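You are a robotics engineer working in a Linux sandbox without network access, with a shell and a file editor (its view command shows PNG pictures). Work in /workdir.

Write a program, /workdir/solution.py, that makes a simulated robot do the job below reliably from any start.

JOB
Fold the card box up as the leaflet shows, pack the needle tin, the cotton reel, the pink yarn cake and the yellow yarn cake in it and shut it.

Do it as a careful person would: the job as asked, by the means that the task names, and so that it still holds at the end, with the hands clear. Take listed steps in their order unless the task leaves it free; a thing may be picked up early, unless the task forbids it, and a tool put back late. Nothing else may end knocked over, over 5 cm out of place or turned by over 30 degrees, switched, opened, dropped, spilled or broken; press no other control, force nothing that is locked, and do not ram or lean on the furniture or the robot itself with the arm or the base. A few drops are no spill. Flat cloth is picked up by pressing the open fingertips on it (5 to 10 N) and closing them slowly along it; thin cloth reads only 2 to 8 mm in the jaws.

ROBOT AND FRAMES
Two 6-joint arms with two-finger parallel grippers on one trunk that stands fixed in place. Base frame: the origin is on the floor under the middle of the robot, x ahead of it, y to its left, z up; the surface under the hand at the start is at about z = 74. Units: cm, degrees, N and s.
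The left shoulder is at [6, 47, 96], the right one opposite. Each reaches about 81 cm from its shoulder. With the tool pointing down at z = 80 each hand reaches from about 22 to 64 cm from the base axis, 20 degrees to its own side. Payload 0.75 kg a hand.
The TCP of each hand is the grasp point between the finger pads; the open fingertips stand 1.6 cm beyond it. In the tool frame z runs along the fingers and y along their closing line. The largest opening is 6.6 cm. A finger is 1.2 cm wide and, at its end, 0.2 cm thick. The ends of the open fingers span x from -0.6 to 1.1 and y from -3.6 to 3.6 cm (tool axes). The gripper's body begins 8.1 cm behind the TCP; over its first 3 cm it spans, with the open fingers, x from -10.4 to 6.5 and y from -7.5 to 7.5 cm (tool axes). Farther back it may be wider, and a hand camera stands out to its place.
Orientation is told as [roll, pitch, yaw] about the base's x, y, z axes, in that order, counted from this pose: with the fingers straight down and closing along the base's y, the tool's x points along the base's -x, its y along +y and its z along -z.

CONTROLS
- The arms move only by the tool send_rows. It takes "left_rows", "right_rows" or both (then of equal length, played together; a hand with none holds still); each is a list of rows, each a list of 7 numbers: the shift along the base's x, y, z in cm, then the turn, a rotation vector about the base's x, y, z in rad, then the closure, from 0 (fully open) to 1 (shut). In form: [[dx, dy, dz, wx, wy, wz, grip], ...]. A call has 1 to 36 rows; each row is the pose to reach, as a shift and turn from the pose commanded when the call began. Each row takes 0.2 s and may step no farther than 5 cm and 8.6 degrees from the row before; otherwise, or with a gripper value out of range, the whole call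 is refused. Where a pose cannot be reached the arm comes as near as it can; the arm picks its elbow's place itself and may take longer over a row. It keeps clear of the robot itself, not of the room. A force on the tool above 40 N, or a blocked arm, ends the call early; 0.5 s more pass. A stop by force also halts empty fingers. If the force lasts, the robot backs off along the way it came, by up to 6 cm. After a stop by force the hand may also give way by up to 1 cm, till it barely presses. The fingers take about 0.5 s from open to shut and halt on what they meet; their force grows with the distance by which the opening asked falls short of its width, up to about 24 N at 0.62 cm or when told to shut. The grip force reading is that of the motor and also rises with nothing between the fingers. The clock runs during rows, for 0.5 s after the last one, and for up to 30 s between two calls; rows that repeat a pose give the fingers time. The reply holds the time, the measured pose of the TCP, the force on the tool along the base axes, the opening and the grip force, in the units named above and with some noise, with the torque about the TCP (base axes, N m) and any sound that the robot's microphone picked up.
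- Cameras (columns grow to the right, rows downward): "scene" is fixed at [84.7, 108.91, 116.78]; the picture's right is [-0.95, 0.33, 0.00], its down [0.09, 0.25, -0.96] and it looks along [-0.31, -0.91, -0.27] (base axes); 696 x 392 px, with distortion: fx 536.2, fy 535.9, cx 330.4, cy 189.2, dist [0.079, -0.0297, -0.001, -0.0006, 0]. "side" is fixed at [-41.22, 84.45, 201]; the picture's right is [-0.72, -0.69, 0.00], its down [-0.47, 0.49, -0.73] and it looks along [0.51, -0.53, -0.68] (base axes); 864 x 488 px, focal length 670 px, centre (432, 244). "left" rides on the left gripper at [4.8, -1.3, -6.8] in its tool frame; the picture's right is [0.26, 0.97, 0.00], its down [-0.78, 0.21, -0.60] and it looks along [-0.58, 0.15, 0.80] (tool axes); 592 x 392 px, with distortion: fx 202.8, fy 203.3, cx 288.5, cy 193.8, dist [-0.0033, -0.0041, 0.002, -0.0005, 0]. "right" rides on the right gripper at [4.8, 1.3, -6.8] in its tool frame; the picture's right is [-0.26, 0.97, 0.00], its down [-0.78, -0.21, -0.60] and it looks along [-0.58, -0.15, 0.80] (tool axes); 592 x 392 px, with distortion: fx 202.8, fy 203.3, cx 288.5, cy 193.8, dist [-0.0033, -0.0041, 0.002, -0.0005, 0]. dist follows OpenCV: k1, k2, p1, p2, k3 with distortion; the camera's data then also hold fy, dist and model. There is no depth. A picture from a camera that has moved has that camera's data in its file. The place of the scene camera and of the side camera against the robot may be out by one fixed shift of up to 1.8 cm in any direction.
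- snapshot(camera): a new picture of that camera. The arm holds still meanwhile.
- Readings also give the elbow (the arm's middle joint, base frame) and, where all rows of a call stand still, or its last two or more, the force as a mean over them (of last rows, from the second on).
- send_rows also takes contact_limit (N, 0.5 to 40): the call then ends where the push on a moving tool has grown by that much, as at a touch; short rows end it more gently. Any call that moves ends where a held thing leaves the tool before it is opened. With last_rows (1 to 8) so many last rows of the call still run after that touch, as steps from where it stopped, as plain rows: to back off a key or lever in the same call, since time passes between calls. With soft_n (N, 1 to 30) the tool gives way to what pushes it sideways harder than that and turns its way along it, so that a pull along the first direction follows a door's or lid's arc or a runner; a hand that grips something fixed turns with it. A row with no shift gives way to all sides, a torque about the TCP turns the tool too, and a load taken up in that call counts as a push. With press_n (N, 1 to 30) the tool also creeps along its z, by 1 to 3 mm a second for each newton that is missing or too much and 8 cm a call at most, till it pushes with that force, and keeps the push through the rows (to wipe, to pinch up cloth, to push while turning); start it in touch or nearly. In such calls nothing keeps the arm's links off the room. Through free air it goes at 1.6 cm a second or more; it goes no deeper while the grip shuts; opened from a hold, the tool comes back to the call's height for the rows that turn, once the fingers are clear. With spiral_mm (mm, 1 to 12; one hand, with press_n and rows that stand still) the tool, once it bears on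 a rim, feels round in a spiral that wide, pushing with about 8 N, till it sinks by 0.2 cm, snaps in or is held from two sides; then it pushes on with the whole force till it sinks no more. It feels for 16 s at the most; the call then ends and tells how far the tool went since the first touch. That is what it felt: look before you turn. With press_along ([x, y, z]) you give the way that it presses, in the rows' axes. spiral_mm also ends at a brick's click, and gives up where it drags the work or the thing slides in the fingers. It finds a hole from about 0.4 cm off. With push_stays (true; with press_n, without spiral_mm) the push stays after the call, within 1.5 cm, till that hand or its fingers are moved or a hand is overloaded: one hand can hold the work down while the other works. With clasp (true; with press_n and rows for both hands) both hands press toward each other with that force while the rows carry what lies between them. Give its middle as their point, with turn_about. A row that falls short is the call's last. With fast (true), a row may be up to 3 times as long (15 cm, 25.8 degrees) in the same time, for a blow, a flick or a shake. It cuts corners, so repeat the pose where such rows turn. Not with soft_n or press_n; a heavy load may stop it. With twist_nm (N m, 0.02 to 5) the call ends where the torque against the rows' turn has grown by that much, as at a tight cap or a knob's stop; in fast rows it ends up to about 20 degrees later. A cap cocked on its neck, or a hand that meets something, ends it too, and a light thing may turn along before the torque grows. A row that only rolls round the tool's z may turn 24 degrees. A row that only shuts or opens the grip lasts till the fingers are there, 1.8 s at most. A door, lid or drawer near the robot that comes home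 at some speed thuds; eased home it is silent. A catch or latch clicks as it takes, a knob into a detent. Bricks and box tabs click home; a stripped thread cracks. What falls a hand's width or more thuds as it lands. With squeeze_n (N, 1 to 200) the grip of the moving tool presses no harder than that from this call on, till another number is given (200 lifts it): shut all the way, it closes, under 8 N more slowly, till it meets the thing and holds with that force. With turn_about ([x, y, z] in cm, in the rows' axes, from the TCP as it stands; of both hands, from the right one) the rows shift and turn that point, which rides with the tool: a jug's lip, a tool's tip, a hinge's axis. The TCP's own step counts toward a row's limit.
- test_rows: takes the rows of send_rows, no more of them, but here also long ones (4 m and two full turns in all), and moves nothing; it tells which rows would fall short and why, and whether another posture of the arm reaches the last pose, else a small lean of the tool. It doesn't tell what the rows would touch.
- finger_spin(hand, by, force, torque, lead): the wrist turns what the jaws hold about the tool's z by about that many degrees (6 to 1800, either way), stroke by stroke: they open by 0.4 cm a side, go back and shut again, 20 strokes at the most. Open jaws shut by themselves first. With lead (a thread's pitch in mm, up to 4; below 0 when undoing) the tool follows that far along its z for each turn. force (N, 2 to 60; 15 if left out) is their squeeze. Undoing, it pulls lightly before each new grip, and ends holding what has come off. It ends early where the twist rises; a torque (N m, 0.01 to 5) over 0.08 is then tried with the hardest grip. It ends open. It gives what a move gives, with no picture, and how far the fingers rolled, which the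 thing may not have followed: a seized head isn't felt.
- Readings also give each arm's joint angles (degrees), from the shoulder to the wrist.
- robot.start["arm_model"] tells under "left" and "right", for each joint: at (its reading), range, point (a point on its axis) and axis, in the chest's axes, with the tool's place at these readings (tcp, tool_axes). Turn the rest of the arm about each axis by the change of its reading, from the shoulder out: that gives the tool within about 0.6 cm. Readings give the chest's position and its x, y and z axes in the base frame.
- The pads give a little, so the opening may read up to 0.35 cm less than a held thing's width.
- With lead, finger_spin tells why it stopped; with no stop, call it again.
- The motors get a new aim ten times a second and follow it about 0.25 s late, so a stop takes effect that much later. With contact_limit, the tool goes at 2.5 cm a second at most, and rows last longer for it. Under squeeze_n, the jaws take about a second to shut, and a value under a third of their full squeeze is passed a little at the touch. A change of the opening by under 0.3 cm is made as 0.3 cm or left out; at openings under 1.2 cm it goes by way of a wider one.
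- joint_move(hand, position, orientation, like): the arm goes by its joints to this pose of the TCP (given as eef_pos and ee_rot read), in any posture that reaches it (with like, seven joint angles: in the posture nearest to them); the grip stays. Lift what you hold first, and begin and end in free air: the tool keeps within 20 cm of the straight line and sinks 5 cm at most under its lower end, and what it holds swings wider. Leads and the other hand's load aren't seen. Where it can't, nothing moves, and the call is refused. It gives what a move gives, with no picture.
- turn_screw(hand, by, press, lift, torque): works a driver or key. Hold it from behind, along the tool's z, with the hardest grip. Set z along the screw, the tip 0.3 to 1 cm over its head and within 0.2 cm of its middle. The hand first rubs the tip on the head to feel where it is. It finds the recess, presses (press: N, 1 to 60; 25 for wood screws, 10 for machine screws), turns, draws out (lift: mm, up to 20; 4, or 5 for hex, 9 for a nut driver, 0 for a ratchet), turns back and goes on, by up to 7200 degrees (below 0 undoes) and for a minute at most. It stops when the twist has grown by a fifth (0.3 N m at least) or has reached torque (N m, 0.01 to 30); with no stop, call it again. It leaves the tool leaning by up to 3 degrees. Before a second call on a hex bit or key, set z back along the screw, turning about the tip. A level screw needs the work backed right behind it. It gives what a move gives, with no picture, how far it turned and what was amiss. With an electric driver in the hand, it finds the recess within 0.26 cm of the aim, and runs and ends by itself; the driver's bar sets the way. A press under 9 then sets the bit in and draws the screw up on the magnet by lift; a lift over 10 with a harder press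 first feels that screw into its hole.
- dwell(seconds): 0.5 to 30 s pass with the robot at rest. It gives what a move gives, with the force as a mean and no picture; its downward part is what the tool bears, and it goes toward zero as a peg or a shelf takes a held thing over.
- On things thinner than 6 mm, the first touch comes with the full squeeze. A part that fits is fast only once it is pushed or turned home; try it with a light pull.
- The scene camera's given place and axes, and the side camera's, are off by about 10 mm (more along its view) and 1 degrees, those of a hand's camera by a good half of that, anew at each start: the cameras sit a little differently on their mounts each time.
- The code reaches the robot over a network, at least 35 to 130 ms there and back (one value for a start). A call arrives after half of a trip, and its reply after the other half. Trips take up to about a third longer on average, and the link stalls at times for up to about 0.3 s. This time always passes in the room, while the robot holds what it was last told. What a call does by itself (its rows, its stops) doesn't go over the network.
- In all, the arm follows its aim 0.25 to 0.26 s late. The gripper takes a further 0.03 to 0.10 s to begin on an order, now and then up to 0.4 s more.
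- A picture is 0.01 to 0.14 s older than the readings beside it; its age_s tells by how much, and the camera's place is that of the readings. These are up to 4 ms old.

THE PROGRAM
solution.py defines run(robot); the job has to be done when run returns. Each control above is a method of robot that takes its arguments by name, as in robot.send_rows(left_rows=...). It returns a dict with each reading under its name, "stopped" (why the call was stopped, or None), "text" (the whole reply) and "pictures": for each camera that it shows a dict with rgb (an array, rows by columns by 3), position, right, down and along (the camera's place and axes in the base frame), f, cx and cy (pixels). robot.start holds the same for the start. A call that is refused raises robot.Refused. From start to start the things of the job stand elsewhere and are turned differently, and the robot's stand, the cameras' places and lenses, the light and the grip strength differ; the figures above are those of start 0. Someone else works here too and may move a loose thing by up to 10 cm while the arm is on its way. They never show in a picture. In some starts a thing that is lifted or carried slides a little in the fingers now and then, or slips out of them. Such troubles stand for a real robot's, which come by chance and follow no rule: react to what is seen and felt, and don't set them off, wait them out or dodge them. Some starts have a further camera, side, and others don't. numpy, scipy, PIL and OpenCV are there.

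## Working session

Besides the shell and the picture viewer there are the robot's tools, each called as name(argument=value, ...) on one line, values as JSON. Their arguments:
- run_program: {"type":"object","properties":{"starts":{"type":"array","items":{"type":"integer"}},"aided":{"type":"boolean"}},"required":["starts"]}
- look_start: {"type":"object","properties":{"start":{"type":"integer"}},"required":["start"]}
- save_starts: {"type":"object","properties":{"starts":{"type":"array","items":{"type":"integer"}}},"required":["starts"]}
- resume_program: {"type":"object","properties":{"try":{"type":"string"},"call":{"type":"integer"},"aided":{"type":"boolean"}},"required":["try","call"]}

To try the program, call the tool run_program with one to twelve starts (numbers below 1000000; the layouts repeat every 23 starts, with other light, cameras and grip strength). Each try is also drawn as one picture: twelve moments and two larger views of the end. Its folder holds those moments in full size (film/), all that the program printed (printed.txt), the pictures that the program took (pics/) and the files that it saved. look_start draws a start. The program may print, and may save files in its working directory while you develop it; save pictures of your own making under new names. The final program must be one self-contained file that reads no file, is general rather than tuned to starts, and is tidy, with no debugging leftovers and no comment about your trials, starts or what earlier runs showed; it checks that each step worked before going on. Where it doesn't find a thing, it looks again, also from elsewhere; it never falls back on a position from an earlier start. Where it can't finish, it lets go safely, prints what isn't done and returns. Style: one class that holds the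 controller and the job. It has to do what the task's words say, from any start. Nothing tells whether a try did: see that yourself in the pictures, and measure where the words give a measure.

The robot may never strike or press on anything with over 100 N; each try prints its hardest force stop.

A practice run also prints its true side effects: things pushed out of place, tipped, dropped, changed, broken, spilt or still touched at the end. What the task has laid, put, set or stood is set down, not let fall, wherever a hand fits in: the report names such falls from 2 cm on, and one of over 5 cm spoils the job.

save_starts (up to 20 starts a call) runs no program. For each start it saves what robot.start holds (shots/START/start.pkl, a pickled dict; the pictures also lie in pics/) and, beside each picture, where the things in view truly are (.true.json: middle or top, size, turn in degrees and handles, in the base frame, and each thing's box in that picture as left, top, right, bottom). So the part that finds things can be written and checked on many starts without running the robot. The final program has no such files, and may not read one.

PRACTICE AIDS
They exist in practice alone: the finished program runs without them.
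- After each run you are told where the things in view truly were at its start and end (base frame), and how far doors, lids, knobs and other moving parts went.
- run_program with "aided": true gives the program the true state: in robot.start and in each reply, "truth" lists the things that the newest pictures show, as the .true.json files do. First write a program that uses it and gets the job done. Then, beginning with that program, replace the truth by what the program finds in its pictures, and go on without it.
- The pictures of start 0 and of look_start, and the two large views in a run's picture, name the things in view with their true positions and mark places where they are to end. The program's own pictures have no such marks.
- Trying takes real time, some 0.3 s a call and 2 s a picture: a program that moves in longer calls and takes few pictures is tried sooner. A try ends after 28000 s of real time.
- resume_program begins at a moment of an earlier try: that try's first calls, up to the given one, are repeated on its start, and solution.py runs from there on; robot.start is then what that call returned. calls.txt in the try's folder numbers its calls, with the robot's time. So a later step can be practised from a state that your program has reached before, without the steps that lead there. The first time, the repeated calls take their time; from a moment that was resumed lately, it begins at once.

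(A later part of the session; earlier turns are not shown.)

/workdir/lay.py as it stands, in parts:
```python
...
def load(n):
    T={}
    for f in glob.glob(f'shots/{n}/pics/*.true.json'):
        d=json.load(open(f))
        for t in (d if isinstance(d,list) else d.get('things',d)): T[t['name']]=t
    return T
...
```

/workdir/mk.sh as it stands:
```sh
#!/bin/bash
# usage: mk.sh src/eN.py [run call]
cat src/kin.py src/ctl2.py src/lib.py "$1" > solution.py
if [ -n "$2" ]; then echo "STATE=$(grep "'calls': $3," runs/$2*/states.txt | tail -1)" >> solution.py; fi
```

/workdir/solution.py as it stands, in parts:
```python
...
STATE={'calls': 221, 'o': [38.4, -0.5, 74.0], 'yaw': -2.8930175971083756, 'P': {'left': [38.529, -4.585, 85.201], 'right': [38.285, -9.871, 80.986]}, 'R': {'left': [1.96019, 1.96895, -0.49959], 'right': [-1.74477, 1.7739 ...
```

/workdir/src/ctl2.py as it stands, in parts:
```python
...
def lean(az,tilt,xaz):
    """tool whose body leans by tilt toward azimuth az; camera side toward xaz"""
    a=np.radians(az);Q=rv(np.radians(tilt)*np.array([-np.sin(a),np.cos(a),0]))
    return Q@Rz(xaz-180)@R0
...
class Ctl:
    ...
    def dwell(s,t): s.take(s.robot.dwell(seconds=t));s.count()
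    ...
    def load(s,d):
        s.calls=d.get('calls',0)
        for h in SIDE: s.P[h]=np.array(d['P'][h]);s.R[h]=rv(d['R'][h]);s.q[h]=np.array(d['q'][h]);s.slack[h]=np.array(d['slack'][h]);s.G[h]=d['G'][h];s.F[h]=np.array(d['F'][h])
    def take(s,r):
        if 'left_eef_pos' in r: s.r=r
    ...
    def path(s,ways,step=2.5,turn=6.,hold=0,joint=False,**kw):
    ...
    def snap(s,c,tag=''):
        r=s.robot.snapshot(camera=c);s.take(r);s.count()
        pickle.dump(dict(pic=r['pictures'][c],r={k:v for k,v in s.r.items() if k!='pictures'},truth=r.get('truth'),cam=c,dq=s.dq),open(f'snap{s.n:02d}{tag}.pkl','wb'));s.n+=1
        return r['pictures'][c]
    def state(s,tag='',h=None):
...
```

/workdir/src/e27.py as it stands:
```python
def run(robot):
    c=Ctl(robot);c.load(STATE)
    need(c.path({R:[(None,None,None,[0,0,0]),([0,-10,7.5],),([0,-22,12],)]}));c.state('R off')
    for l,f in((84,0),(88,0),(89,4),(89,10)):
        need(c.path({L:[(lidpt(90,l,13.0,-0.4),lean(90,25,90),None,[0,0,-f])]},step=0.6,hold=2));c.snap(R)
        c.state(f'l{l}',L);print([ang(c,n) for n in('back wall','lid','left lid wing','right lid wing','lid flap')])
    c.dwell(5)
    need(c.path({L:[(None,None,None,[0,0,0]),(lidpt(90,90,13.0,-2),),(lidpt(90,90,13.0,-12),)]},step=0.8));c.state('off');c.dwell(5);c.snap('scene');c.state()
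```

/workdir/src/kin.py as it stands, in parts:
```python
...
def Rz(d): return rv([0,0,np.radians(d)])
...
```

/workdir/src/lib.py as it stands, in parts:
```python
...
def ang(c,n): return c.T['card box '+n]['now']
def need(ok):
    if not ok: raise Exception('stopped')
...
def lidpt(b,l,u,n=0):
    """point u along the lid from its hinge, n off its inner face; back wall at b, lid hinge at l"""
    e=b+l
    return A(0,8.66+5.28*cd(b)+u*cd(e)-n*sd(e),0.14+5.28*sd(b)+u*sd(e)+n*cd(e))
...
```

resume_program(try="061_start5", call=221, aided=true)

```text
start 5: the program crashed; ended at 628 s after 3 calls; force stops 0; side effects: pack lid is still touched; picture: runs/062_start5/film.png
truly, at the start (base frame, cm): card box middle [39.2, -5.4, 74.1], turned 1.0 degrees; needle tin middle [43.2, -33.1, 74.9], turned -23.0 degrees; card box inside top [39.2, -5.3, 74.3], turned 1.0 degrees; cotton reel middle [59.0, -24.3, 75.1], turned -43.0 degrees; pink yarn cake middle [40.4, 35.3, 75.2], turned -104.0 degrees; yellow yarn cake middle [54.2, 32.4, 75.2], turned 89.0 degrees; card box front wall middle [39.4, -16.8, 74.1], turned to -0.0 degrees (shut 90.0, open 0.0); card box wall top middle [39.4, -19.8, 74.1], turned to -0.0 degrees (shut 90.0, open 0.0); card box inner wall middle [39.5, -22.7, 74.1], turned to -0.0 degrees (shut 90.0, open 0.0); card box left front ear middle [28.6, -16.9, 74.1], turned to -0.0 degrees (shut 90.0, open 0.0); card box right front ear middle [50.2, -16.5, 74.1], turned to -0.0 degrees (shut 90.0, open 0.0); card box left side middle [28.4, -5.6, 74.1], turned to -0.0 degrees (shut 90.0, open 0.0); card box right side middle [50.0, -5.3, 74.1], turned to -0.0 degrees (shut 90.0, open 0.0); card box left lid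 wing middle [29.1, 16.9, 74.1], turned to 0.0 degrees (shut 90.0, open 0.0); card box lid middle [38.9, 16.7, 74.1], turned to 0.0 degrees (shut 90.0, open 0.0); card box left back ear middle [28.2, 5.6, 74.1], turned to 0.0 degrees (shut 90.0, open 0.0)
truly, at the end (base frame, cm): card box middle [38.5, -0.4, 74.1], turned -3.0 degrees; needle tin middle [43.2, -33.1, 74.9], turned -23.0 degrees; card box inside top [38.5, -0.2, 74.3], turned -3.0 degrees; cotton reel middle [59.0, -24.3, 75.1], turned -43.0 degrees; pink yarn cake middle [40.4, 35.3, 75.2], turned -104.0 degrees; yellow yarn cake middle [54.2, 32.4, 75.2], turned 89.0 degrees; card box lid middle [38.5, 0.1, 80.2], turned to 84.2 degrees (shut 90.0, open 0.0); card box lid flap middle [38.1, -7.7, 78.8], turned to 102.7 degrees (shut 90.0, open 0.0); card box wall top middle [38.0, -8.7, 79.5], turned to 84.1 degrees (shut 90.0, open 0.0); card box inner wall middle [38.0, -8.4, 76.9], turned to 95.1 degrees (shut 90.0, open 0.0); card box front wall middle [38.0, -9.1, 76.8], turned to 89.5 degrees (shut 90.0, open 0.0); card box right front ear middle [43.3, -9.0, 76.9], turned to 89.6 degrees (shut 90.0, open 0.0); card box left lid wing middle [30.8, 0.0, 78.2], turned to 89.4 degrees (shut 90.0, open 0.0); card box right lid wing middle [46.2, -0.9, 78.2], turned to 87.8 degrees (shut 90.0, open 0.0); card box left side middle [30.3, 0.0, 76.8], turned to 90.3 degrees (shut 90.0, open 0.0); card box right side middle [46.7, -0.8, 76.8], turned to 89.0 degrees (shut 90.0, open 0.0)
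truly, parts that move: card box front wall turns from 90 (shut) to 0 (open) degrees: -0 at the start, -0 to 90.5 on the way, 89.5 at the end; card box wall top turns from 90 (shut) to 0 (open) degrees: -0 at the start, -0 to 85 on the way, 84.1 at the end; card box inner wall turns from 90 (shut) to 0 (open) degrees: -0 at the start, -0 to 95.7 on the way, 95.1 at the end; card box left front ear turns from 90 (shut) to 0 (open) degrees: -0 at the start, -0 to -0 on the way, -0 at the end; card box right front ear turns from 90 (shut) to 0 (open) degrees: -0 at the start, -0 to 90 on the way, 89.6 at the end; card box left side turns from 90 (shut) to 0 (open) degrees: -0 at the start, -0 to 90.3 on the way, 90.3 at the end; card box right side turns from 90 (shut) to 0 (open) degrees: -0 at the start, -0 to 89 on the way, 89 at the end; card box left lid wing turns from 90 (shut) to 0 (open) degrees: 0 at the start, 0 to 156.1 on the way, 89.4 at the end
[222] R off  F=90 T=84 I=95 SL=90 SR=89 eFR=90 L=78 WL=90 WR=88 Fl=103 x=38.5 y=-0.4 yaw=-3.0
[224] l84 e[ 0.1  0.2 -0.1] o0.0 L=84 WL=89
Traceback (most recent call last):
  File "solution.py", line 350, in run
    c.state(f'l{l}',L);print([ang(c,n) for n in('back wall','lid','left lid wing','right lid wing','lid flap')])
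                              ~~~^^^^^
  File "solution.py", line 206, in ang
    def ang(c,n): return c.T['card box '+n]['now']
                         ~~~^^^^^^^^^^^^^^^
KeyError: 'card box back wall'
```

```bash
cd /workdir; sed -i "s/def ang(c,n): return c.T\['card box '+n\]\['now'\]/def ang(c,n): return c.T.get('card box '+n,{}).get('now',-99)/" src/lib.py; ./mk.sh src/e27.py 061 221
```

```text
(no output)
```

resume_program(try="061_start5", call=221, aided=true)

```text
start 5: the program crashed; ended at 624 s after 0 calls; force stops 0; side effects: pack front is still touched; pack roll is still touched; pack lid is still touched; picture: runs/063_start5/film.png
truly, at the start (base frame, cm): card box middle [39.2, -5.4, 74.1], turned 1.0 degrees; needle tin middle [43.2, -33.1, 74.9], turned -23.0 degrees; card box inside top [39.2, -5.3, 74.3], turned 1.0 degrees; cotton reel middle [59.0, -24.3, 75.1], turned -43.0 degrees; pink yarn cake middle [40.4, 35.3, 75.2], turned -104.0 degrees; yellow yarn cake middle [54.2, 32.4, 75.2], turned 89.0 degrees; card box front wall middle [39.4, -16.8, 74.1], turned to -0.0 degrees (shut 90.0, open 0.0); card box wall top middle [39.4, -19.8, 74.1], turned to -0.0 degrees (shut 90.0, open 0.0); card box inner wall middle [39.5, -22.7, 74.1], turned to -0.0 degrees (shut 90.0, open 0.0); card box left front ear middle [28.6, -16.9, 74.1], turned to -0.0 degrees (shut 90.0, open 0.0); card box right front ear middle [50.2, -16.5, 74.1], turned to -0.0 degrees (shut 90.0, open 0.0); card box left side middle [28.4, -5.6, 74.1], turned to -0.0 degrees (shut 90.0, open 0.0); card box right side middle [50.0, -5.3, 74.1], turned to -0.0 degrees (shut 90.0, open 0.0); card box left lid wing middle [29.1,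 16.9, 74.1], turned to 0.0 degrees (shut 90.0, open 0.0); card box lid middle [38.9, 16.7, 74.1], turned to 0.0 degrees (shut 90.0, open 0.0); card box left back ear middle [28.2, 5.6, 74.1], turned to 0.0 degrees (shut 90.0, open 0.0)
truly, at the end (base frame, cm): needle tin middle [43.2, -33.1, 74.9], turned -23.0 degrees; cotton reel middle [59.0, -24.3, 75.1], turned -43.0 degrees; pink yarn cake middle [40.4, 35.3, 75.2], turned -104.0 degrees; yellow yarn cake middle [54.2, 32.4, 75.2], turned 89.0 degrees; card box wall top middle [38.0, -8.8, 79.5], turned to 84.1 degrees (shut 90.0, open 0.0); card box lid flap middle [38.1, -7.8, 80.5], turned to 102.7 degrees (shut 90.0, open 0.0); card box front wall middle [38.0, -9.1, 76.8], turned to 89.7 degrees (shut 90.0, open 0.0); card box lid middle [38.5, 0.2, 81.1], turned to 77.9 degrees (shut 90.0, open 0.0); card box right lid wing middle [46.2, -1.0, 79.2], turned to 87.6 degrees (shut 90.0, open 0.0); card box left lid wing middle [30.7, -0.2, 79.2], turned to 89.5 degrees (shut 90.0, open 0.0); card box right side middle [46.6, -0.9, 76.8], turned to 89.0 degrees (shut 90.0, open 0.0); card box left side middle [30.3, 0.0, 76.8], turned to 90.3 degrees (shut 90.0, open 0.0); card box back wall middle [38.9, 8.2, 76.8], turned to 90.5 degrees (shut 90.0, open 0.0); box leaflet middle [73.5, 8.7, 87.3], turned -92.0 degrees
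truly, parts that move: card box front wall turns from 90 (shut) to 0 (open) degrees: -0 at the start, -0 to 89.7 on the way, 89.7 at the end; card box wall top turns from 90 (shut) to 0 (open) degrees: -0 at the start, -0 to 84.1 on the way, 84.1 at the end; card box inner wall turns from 90 (shut) to 0 (open) degrees: -0 at the start, -0 to -0 on the way, -0 at the end; card box left front ear turns from 90 (shut) to 0 (open) degrees: -0 at the start, -0 to -0 on the way, -0 at the end; card box right front ear turns from 90 (shut) to 0 (open) degrees: -0 at the start, -0 to -0 on the way, -0 at the end; card box left side turns from 90 (shut) to 0 (open) degrees: -0 at the start, -0 to 90.3 on the way, 90.3 at the end; card box right side turns from 90 (shut) to 0 (open) degrees: -0 at the start, -0 to 89 on the way, 89 at the end; card box left lid wing turns from 90 (shut) to 0 (open) degrees: 0 at the start, 0 to 89.5 on the way, 89.5 at the end
Traceback (most recent call last):
  File "solution.py", line 346, in run
    c=Ctl(robot);c.load(STATE)
  File "solution.py", line 99, in __init__
    s.setbox()
    ~~~~~~~~^^
  File "solution.py", line 113, in setbox
    T={t['name']:t for t in s.last['truth']};b=T['card box'];c=np.array(b['centre']);ys=[]
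                                               ~^^^^^^^^^^^^
KeyError: 'card box'
```

```bash
cd /workdir; python3 - <<'E'
s=open('src/ctl2.py').read()
s=s.replace("T={t['name']:t for t in s.last['truth']};b=T['card box']","T={t['name']:t for t in s.last['truth']}\n        if 'card box' not in T: return\n        b=T['card box']")
s=s.replace("        s.calls=d.get('calls',0)\n","        s.calls=d.get('calls',0)\n        if not hasattr(s,'o'): s.o=np.array(d['o']);s.yaw=d['yaw'];s.B=Rz(s.yaw)\n")
open('src/ctl2.py','w').write(s)
E
./mk.sh src/e27.py 061 221
```

```text
(no output)
```

resume_program(try="061_start5", call=221, aided=true)

```text
start 5: the program ran to its end; ended at 647 s after 13 calls; force stops 0; side effects: none; picture: runs/064_start5/film.png
truly, at the start (base frame, cm): card box middle [39.2, -5.4, 74.1], turned 1.0 degrees; needle tin middle [43.2, -33.1, 74.9], turned -23.0 degrees; card box inside top [39.2, -5.3, 74.3], turned 1.0 degrees; cotton reel middle [59.0, -24.3, 75.1], turned -43.0 degrees; pink yarn cake middle [40.4, 35.3, 75.2], turned -104.0 degrees; yellow yarn cake middle [54.2, 32.4, 75.2], turned 89.0 degrees; card box front wall middle [39.4, -16.8, 74.1], turned to -0.0 degrees (shut 90.0, open 0.0); card box wall top middle [39.4, -19.8, 74.1], turned to -0.0 degrees (shut 90.0, open 0.0); card box inner wall middle [39.5, -22.7, 74.1], turned to -0.0 degrees (shut 90.0, open 0.0); card box left front ear middle [28.6, -16.9, 74.1], turned to -0.0 degrees (shut 90.0, open 0.0); card box right front ear middle [50.2, -16.5, 74.1], turned to -0.0 degrees (shut 90.0, open 0.0); card box left side middle [28.4, -5.6, 74.1], turned to -0.0 degrees (shut 90.0, open 0.0); card box right side middle [50.0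, -5.3, 74.1], turned to -0.0 degrees (shut 90.0, open 0.0); card box left lid wing middle [29.1, 16.9, 74.1], turned to 0.0 degrees (shut 90.0, open 0.0); card box lid middle [38.9, 16.7, 74.1], turned to 0.0 degrees (shut 90.0, open 0.0); card box left back ear middle [28.2, 5.6, 74.1], turned to 0.0 degrees (shut 90.0, open 0.0)
truly, at the end (base frame, cm): card box middle [38.3, -0.4, 74.1], turned -3.0 degrees; needle tin middle [43.2, -33.1, 74.9], turned -23.0 degrees; cotton reel middle [59.0, -24.3, 75.1], turned -43.0 degrees; pink yarn cake middle [40.4, 35.3, 75.2], turned -104.0 degrees; yellow yarn cake middle [54.2, 32.4, 75.2], turned 89.0 degrees; card box lid flap middle [38.0, -6.3, 84.8], turned to 102.5 degrees (shut 90.0, open 0.0); card box lid middle [38.4, 1.5, 83.2], turned to 68.1 degrees (shut 90.0, open 0.0); card box wall top middle [37.9, -8.8, 79.5], turned to 84.1 degrees (shut 90.0, open 0.0); card box left lid wing middle [30.6, 0.7, 81.5], turned to 89.4 degrees (shut 90.0, open 0.0); card box right lid wing middle [46.1, -0.2, 81.5], turned to 87.7 degrees (shut 90.0, open 0.0); card box inner wall middle [37.9, -8.4, 76.9], turned to 95.1 degrees (shut 90.0, open 0.0); card box front wall middle [37.8, -9.1, 76.8], turned to 89.5 degrees (shut 90.0, open 0.0); card box left side middle [30.2, 0.0, 76.8], turned to 90.3 degrees (shut 90.0, open 0.0); card box right side middle [46.5, -0.9, 76.8], turned to 89.5 degrees (shut 90.0, open 0.0); card box back wall middle [38.8, 8.5, 76.8], turned to 84.5 degrees (shut 90.0, open 0.0); card box left back ear middle [33.6, 8.2, 76.8], turned to 89.3 degrees (shut 90.0, open 0.0)
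truly, parts that move: card box front wall turns from 90 (shut) to 0 (open) degrees: -0 at the start, -0 to 89.7 on the way, 89.5 at the end; card box wall top turns from 90 (shut) to 0 (open) degrees: -0 at the start, -0 to 84.1 on the way, 84.1 at the end; card box inner wall turns from 90 (shut) to 0 (open) degrees: -0 at the start, -0 to 95.1 on the way, 95.1 at the end; card box left front ear turns from 90 (shut) to 0 (open) degrees: -0 at the start, -0 to -0 on the way, -0 at the end; card box right front ear turns from 90 (shut) to 0 (open) degrees: -0 at the start, -0 to -0 on the way, -0 at the end; card box left side turns from 90 (shut) to 0 (open) degrees: -0 at the start, -0 to 90.3 on the way, 90.3 at the end; card box right side turns from 90 (shut) to 0 (open) degrees: -0 at the start, -0 to 89.5 on the way, 89.5 at the end; card box left lid wing turns from 90 (shut) to 0 (open) degrees: 0 at the start, 0 to 89.5 on the way, 89.4 at the end
[222] R off  F=90 T=84 SL=90 SR=89 eBL=90 eBR=90 B=90 L=78 WL=90 WR=88 Fl=103
[224] l84 e[ 0.1  0.2 -0. ] o0.0 L=84 WL=89
[90.5, 83.9, 89.4, 87.8, 102.7]
[226] l88 e[0.1 0.1 0.1] o0.0 L=88
[90.5, 87.6, 89.4, 87.9, 102.7]
[228] l89 e[ 0.   0.2 -0.3] o0.0 L=90
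[90.4, 90.2, 89.4, 88.0, 102.7]
[230] l89 e[-0.1  0.5 -0.7] o0.0 SR=90 L=92
[90.3, 92.5, 89.4, 88.1, 102.7]
[232] off  B=84 L=68
[234]   I=95
```

```bash
cd /workdir; cat > src/e27.py <<'E'
def run(robot):
    c=Ctl(robot);c.load(STATE)
    for n in(1,3,8):
        need(c.path({L:[(lidpt(90,88,13.0,-0.4),),(lidpt(90,91,13.0,-0.4),lean(90,25,90),None,[0,0,-5])]},step=0.8,hold=2));c.state('down',L)
        for i in range(n): c.dwell(30)
        need(c.path({L:[(None,None,None,[0,0,0]),(lidpt(90,80,13.0,-1),),(lidpt(90,60,13.0,-1),)]},step=0.5));c.dwell(3);c.snap(R);c.state(f'off {n}');print(ang(c,'lid'))
E
./mk.sh src/e27.py 064 230
```

```text
(no output)
```

resume_program(try="064_start5", call=230, aided=true)

```text
start 5: the program ran to its end; ended at 1029 s after 24 calls; force stops 0; side effects: none; picture: runs/065_start5/film.png
truly, at the start (base frame, cm): card box middle [39.2, -5.4, 74.1], turned 1.0 degrees; needle tin middle [43.2, -33.1, 74.9], turned -23.0 degrees; card box inside top [39.2, -5.3, 74.3], turned 1.0 degrees; cotton reel middle [59.0, -24.3, 75.1], turned -43.0 degrees; pink yarn cake middle [40.4, 35.3, 75.2], turned -104.0 degrees; yellow yarn cake middle [54.2, 32.4, 75.2], turned 89.0 degrees; card box front wall middle [39.4, -16.8, 74.1], turned to -0.0 degrees (shut 90.0, open 0.0); card box wall top middle [39.4, -19.8, 74.1], turned to -0.0 degrees (shut 90.0, open 0.0); card box inner wall middle [39.5, -22.7, 74.1], turned to -0.0 degrees (shut 90.0, open 0.0); card box left front ear middle [28.6, -16.9, 74.1], turned to -0.0 degrees (shut 90.0, open 0.0); card box right front ear middle [50.2, -16.5, 74.1], turned to -0.0 degrees (shut 90.0, open 0.0); card box left side middle [28.4, -5.6, 74.1],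 turned to -0.0 degrees (shut 90.0, open 0.0); card box right side middle [50.0, -5.3, 74.1], turned to -0.0 degrees (shut 90.0, open 0.0); card box left lid wing middle [29.1, 16.9, 74.1], turned to 0.0 degrees (shut 90.0, open 0.0); card box lid middle [38.9, 16.7, 74.1], turned to 0.0 degrees (shut 90.0, open 0.0); card box left back ear middle [28.2, 5.6, 74.1], turned to 0.0 degrees (shut 90.0, open 0.0)
truly, at the end (base frame, cm): card box middle [38.4, -0.5, 74.1], turned -3.0 degrees; needle tin middle [43.2, -33.1, 74.9], turned -23.0 degrees; cotton reel middle [59.0, -24.3, 75.1], turned -43.0 degrees; pink yarn cake middle [40.4, 35.3, 75.2], turned -104.0 degrees; yellow yarn cake middle [54.2, 32.4, 75.2], turned 89.0 degrees; card box lid flap middle [38.0, -6.6, 84.3], turned to 102.6 degrees (shut 90.0, open 0.0); card box lid middle [38.5, 1.2, 83.0], turned to 69.6 degrees (shut 90.0, open 0.0); card box left lid wing middle [30.7, 0.5, 81.2], turned to 89.3 degrees (shut 90.0, open 0.0); card box right lid wing middle [46.2, -0.4, 81.2], turned to 87.7 degrees (shut 90.0, open 0.0); card box wall top middle [37.9, -8.9, 79.5], turned to 84.1 degrees (shut 90.0, open 0.0); card box inner wall middle [37.9, -8.5, 76.9], turned to 95.1 degrees (shut 90.0, open 0.0); card box front wall middle [37.9, -9.2, 76.8], turned to 89.5 degrees (shut 90.0, open 0.0); card box left side middle [30.3, -0.1, 76.8], turned to 90.1 degrees (shut 90.0, open 0.0); card box right side middle [46.5, -1.0, 76.8], turned to 89.6 degrees (shut 90.0, open 0.0); card box back wall middle [38.9, 8.4, 76.8], turned to 84.8 degrees (shut 90.0, open 0.0); card box left back ear middle [33.7, 8.1, 76.8], turned to 89.3 degrees (shut 90.0, open 0.0)
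truly, parts that move: card box front wall turns from 90 (shut) to 0 (open) degrees: -0 at the start, -0 to 89.7 on the way, 89.5 at the end; card box wall top turns from 90 (shut) to 0 (open) degrees: -0 at the start, -0 to 84.1 on the way, 84.1 at the end; card box inner wall turns from 90 (shut) to 0 (open) degrees: -0 at the start, -0 to 95.1 on the way, 95.1 at the end; card box left front ear turns from 90 (shut) to 0 (open) degrees: -0 at the start, -0 to -0 on the way, -0 at the end; card box right front ear turns from 90 (shut) to 0 (open) degrees: -0 at the start, -0 to -0 on the way, -0 at the end; card box left side turns from 90 (shut) to 0 (open) degrees: -0 at the start, -0 to 90.3 on the way, 90.1 at the end; card box right side turns from 90 (shut) to 0 (open) degrees: -0 at the start, -0 to 89.6 on the way, 89.6 at the end; card box left lid wing turns from 90 (shut) to 0 (open) degrees: 0 at the start, 0 to 89.5 on the way, 89.3 at the end
[231] down e[-0.   0.3 -0.3] o0.0 F=90 T=84 SL=90 SR=90 B=90 L=92 WL=89 WR=88
[235] off 1  eBL=89 eBR=89 B=85 L=70 Fl=103 x=38.4 y=-0.4 yaw=-3.0
69.7
[236] down e[-0.1  0.3 -0.3] o0.0 eBL=90 eBR=90 B=90 L=93
[242] off 3  eBL=89 eBR=89 B=85 L=70
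70.0
[243] down e[-0.1  0.4 -0.3] o0.0 eBL=90 eBR=90 B=90 L=93 x=38.3
[254] off 8  eBL=89 eBR=89 B=85 L=70 x=38.4 y=-0.5
69.6
```

```bash
cd /workdir; ls; cat mk.sh; cat src/kin.py; cat src/cam.py
```

```text
ba.py
cal.pkl
cal.py
cal2.py
clr.py
db.py
db2.py
db3.py
edge.py
fing.py
fit.py
geo.py
hm.py
hs.py
hs2.py
kp.py
lay.py
mk.sh
mont.py
outline.pkl
pics
rect.py
runs
shots
solution.py
src
start0
summ.py
tips.py
v
#!/bin/bash
# usage: mk.sh src/eN.py [run call]
cat src/kin.py src/ctl2.py src/lib.py "$1" > solution.py
if [ -n "$2" ]; then echo "STATE=$(grep "'calls': $3," runs/$2*/states.txt | tail -1)" >> solution.py; fi
import numpy as np, cv2, pickle
from scipy.spatial.transform import Rotation as Rot
R0=np.diag([-1.,1,-1])
def rpy(a): return Rot.from_euler('xyz',a,degrees=True).as_matrix()@R0
def rv(w): return Rot.from_rotvec(w).as_matrix()
def logR(R): return Rot.from_matrix(R).as_rotvec()
def unit(v):
    v=np.array(v,float); return v/np.linalg.norm(v)
def Rz(d): return rv([0,0,np.radians(d)])
def Ry(d): return rv([0,np.radians(d),0])
def Rx(d): return rv([np.radians(d),0,0])
def frame(z,y):
    z=unit(z); y=np.array(y,float); y=unit(y-z*(y@z)); return np.column_stack([np.cross(y,z),y,z])
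def fk(model,q,chest=(0,0,96.)):
    R=np.eye(3);t=np.zeros(3)
    for a,p,ax,qi in zip(model['at'],model['point'],model['axis'],q):
        Ri=rv(np.radians(qi-a)*np.array(ax)); p=np.array(p)
        t=t+R@(p-Ri@p); R=R@Ri
    return R@np.array(model['tcp'])+t+chest, R@np.array(model['tool_axes']).T

SIDE={'left':1,'right':-1}
L1=np.hypot(5.95,30);A1=np.degrees(np.arctan2(5.95,30))
def fk6(h,q):
    """q: six joint angles (reading without the fixed third)."""
    s=-SIDE[h]
    B=Rz(s*q[0]);U=B@Ry(q[1]);F=U@Ry(q[2])
    e=np.array([6,47*SIDE[h],96.])+U@[5.95,0,30];w=e+F@[0,0,30]
    R=F@Rz(s*q[3])@Ry(q[4])@Rz(s*q[5])
    return w+R[:,2]*19.98,R,e,w
def ik6(h,p,R,flip=False):
    s=-SIDE[h]
    w=np.array(p)-R[:,2]*19.98-[6,47*SIDE[h],96.]
    az=np.degrees(np.arctan2(w[1],w[0]));r=np.hypot(w[0],w[1]);d=np.hypot(r,w[2])
    c=(d*d-L1*L1-900)/(60*L1)
    if abs(c)>1: return None
    b=np.arccos(c)
    u=np.degrees(np.arctan2(r,w[2])-np.arctan2(30*np.sin(b),L1+30*np.cos(b)))
    q2=u-A1;q4=np.degrees(b)+A1
    M=(Rz(az)@Ry(q2+q4)).T@R
    q6=np.degrees(np.arccos(np.clip(M[2,2],-1,1)))
    q5=np.degrees(np.arctan2(M[1,2],M[0,2]));q7=np.degrees(np.arctan2(M[2,1],-M[2,0]))
    if flip: q6=-q6;q5=(q5+360)%360-180;q7=(q7+360)%360-180
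    return np.array([s*az,q2,q4,s*q5,q6,s*q7])
LO=np.array([-175,-104,2,-175,-105,-175]);HI=np.array([175,70,178,175,126,175])
def margin(h,p,R):
    q=ik6(h,p,R)
    if q is None: return -99
    return min((q-LO).min(),(HI-q).min())
def hand_boxes(h,o):
    k=SIDE[h]
    return {'rail':([-2.3,-7.6,-9.3],[2.3,7.6,-6.8]),'body':([-3.9,-2.2,-18],[1.8,2.2,-9]),'block':([-11.4,-3,-13.2],[-4,3,-9]),'cam':([2.3,-1.3*k-1.3,-8.7],[6.3,-1.3*k+1.3,-6.6]),
      'wrist':([-3,-3,-22.5],[3,3,-18]),'f1':([-3.3,o/2,-6.8],[3.3,o/2+2.8,-3.5]),'f2':([-3.3,-o/2-2.8,-6.8],[3.3,-o/2,-3.5]),
      'm1':([-2,o/2,-3.5],[2,o/2+1.9,-1]),'m2':([-2,-o/2-1.9,-3.5],[2,-o/2,-1])}
def box_points(lo,hi):
    return np.stack(np.meshgrid(*[np.linspace(a,b,int((b-a)/1.2)+2) for a,b in zip(lo,hi)]),-1).reshape(-1,3)
def clearance(a,b):
    """a,b = (hand, tcp, R, opening)"""
    best=(99,'','')
    for n,(lo,hi) in hand_boxes(a[0],a[3]).items():
        X=(box_points(lo,hi)@a[2].T+a[1]-b[1])@b[2]
        for m,(l,u) in hand_boxes(b[0],b[3]).items():
            d=np.maximum(np.array(l)-X,X-u);d=(np.linalg.norm(np.maximum(d,0),axis=1)+np.minimum(d.max(1),0)).min()
            if d<best[0]: best=(round(d,1),n,m)
    return best

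class Cam:
    def __init__(s,pic,R=None,p=None):
        s.rgb=pic['rgb'];s.p=np.array(pic['position'],float) if p is None else p
        if R is None:
            u,_,v=np.linalg.svd(np.column_stack([pic['right'],pic['down'],pic['along']]));R=u@v
        s.R=R;s.f=np.array([pic['f'],pic.get('fy',pic['f'])]);s.c=np.array([pic['cx'],pic['cy']]);s.d=np.array(pic.get('dist',np.zeros(5)),float)
    def px(s,X):
        return s.lens((np.asarray(X,float)-s.p)@s.R)
    def lens(s,Y):
        z=np.maximum(Y[...,2],1e-3);x=Y[...,0]/z;y=Y[...,1]/z
        r=np.minimum(x*x+y*y,4.);k1,k2,p1,p2,k3=s.d;g=1+r*(k1+r*(k2+r*k3))
        return np.stack([x*g+2*p1*x*y+p2*(r+2*x*x),y*g+p1*(r+2*y*y)+2*p2*x*y],-1)*s.f+s.c
    def ray(s,uv):
        K=np.array([[s.f[0],0,s.c[0]],[0,s.f[1],s.c[1]],[0,0,1]])
        n=cv2.undistortPoints(np.asarray(uv,float).reshape(-1,1,2),K,s.d).reshape(-1,2)
        return np.column_stack([n,np.ones(len(n))])@s.R.T
    def on(s,uv,z):
        d=s.ray(uv);return s.p+d*((z-s.p[2])/d[:,2])[:,None]
```

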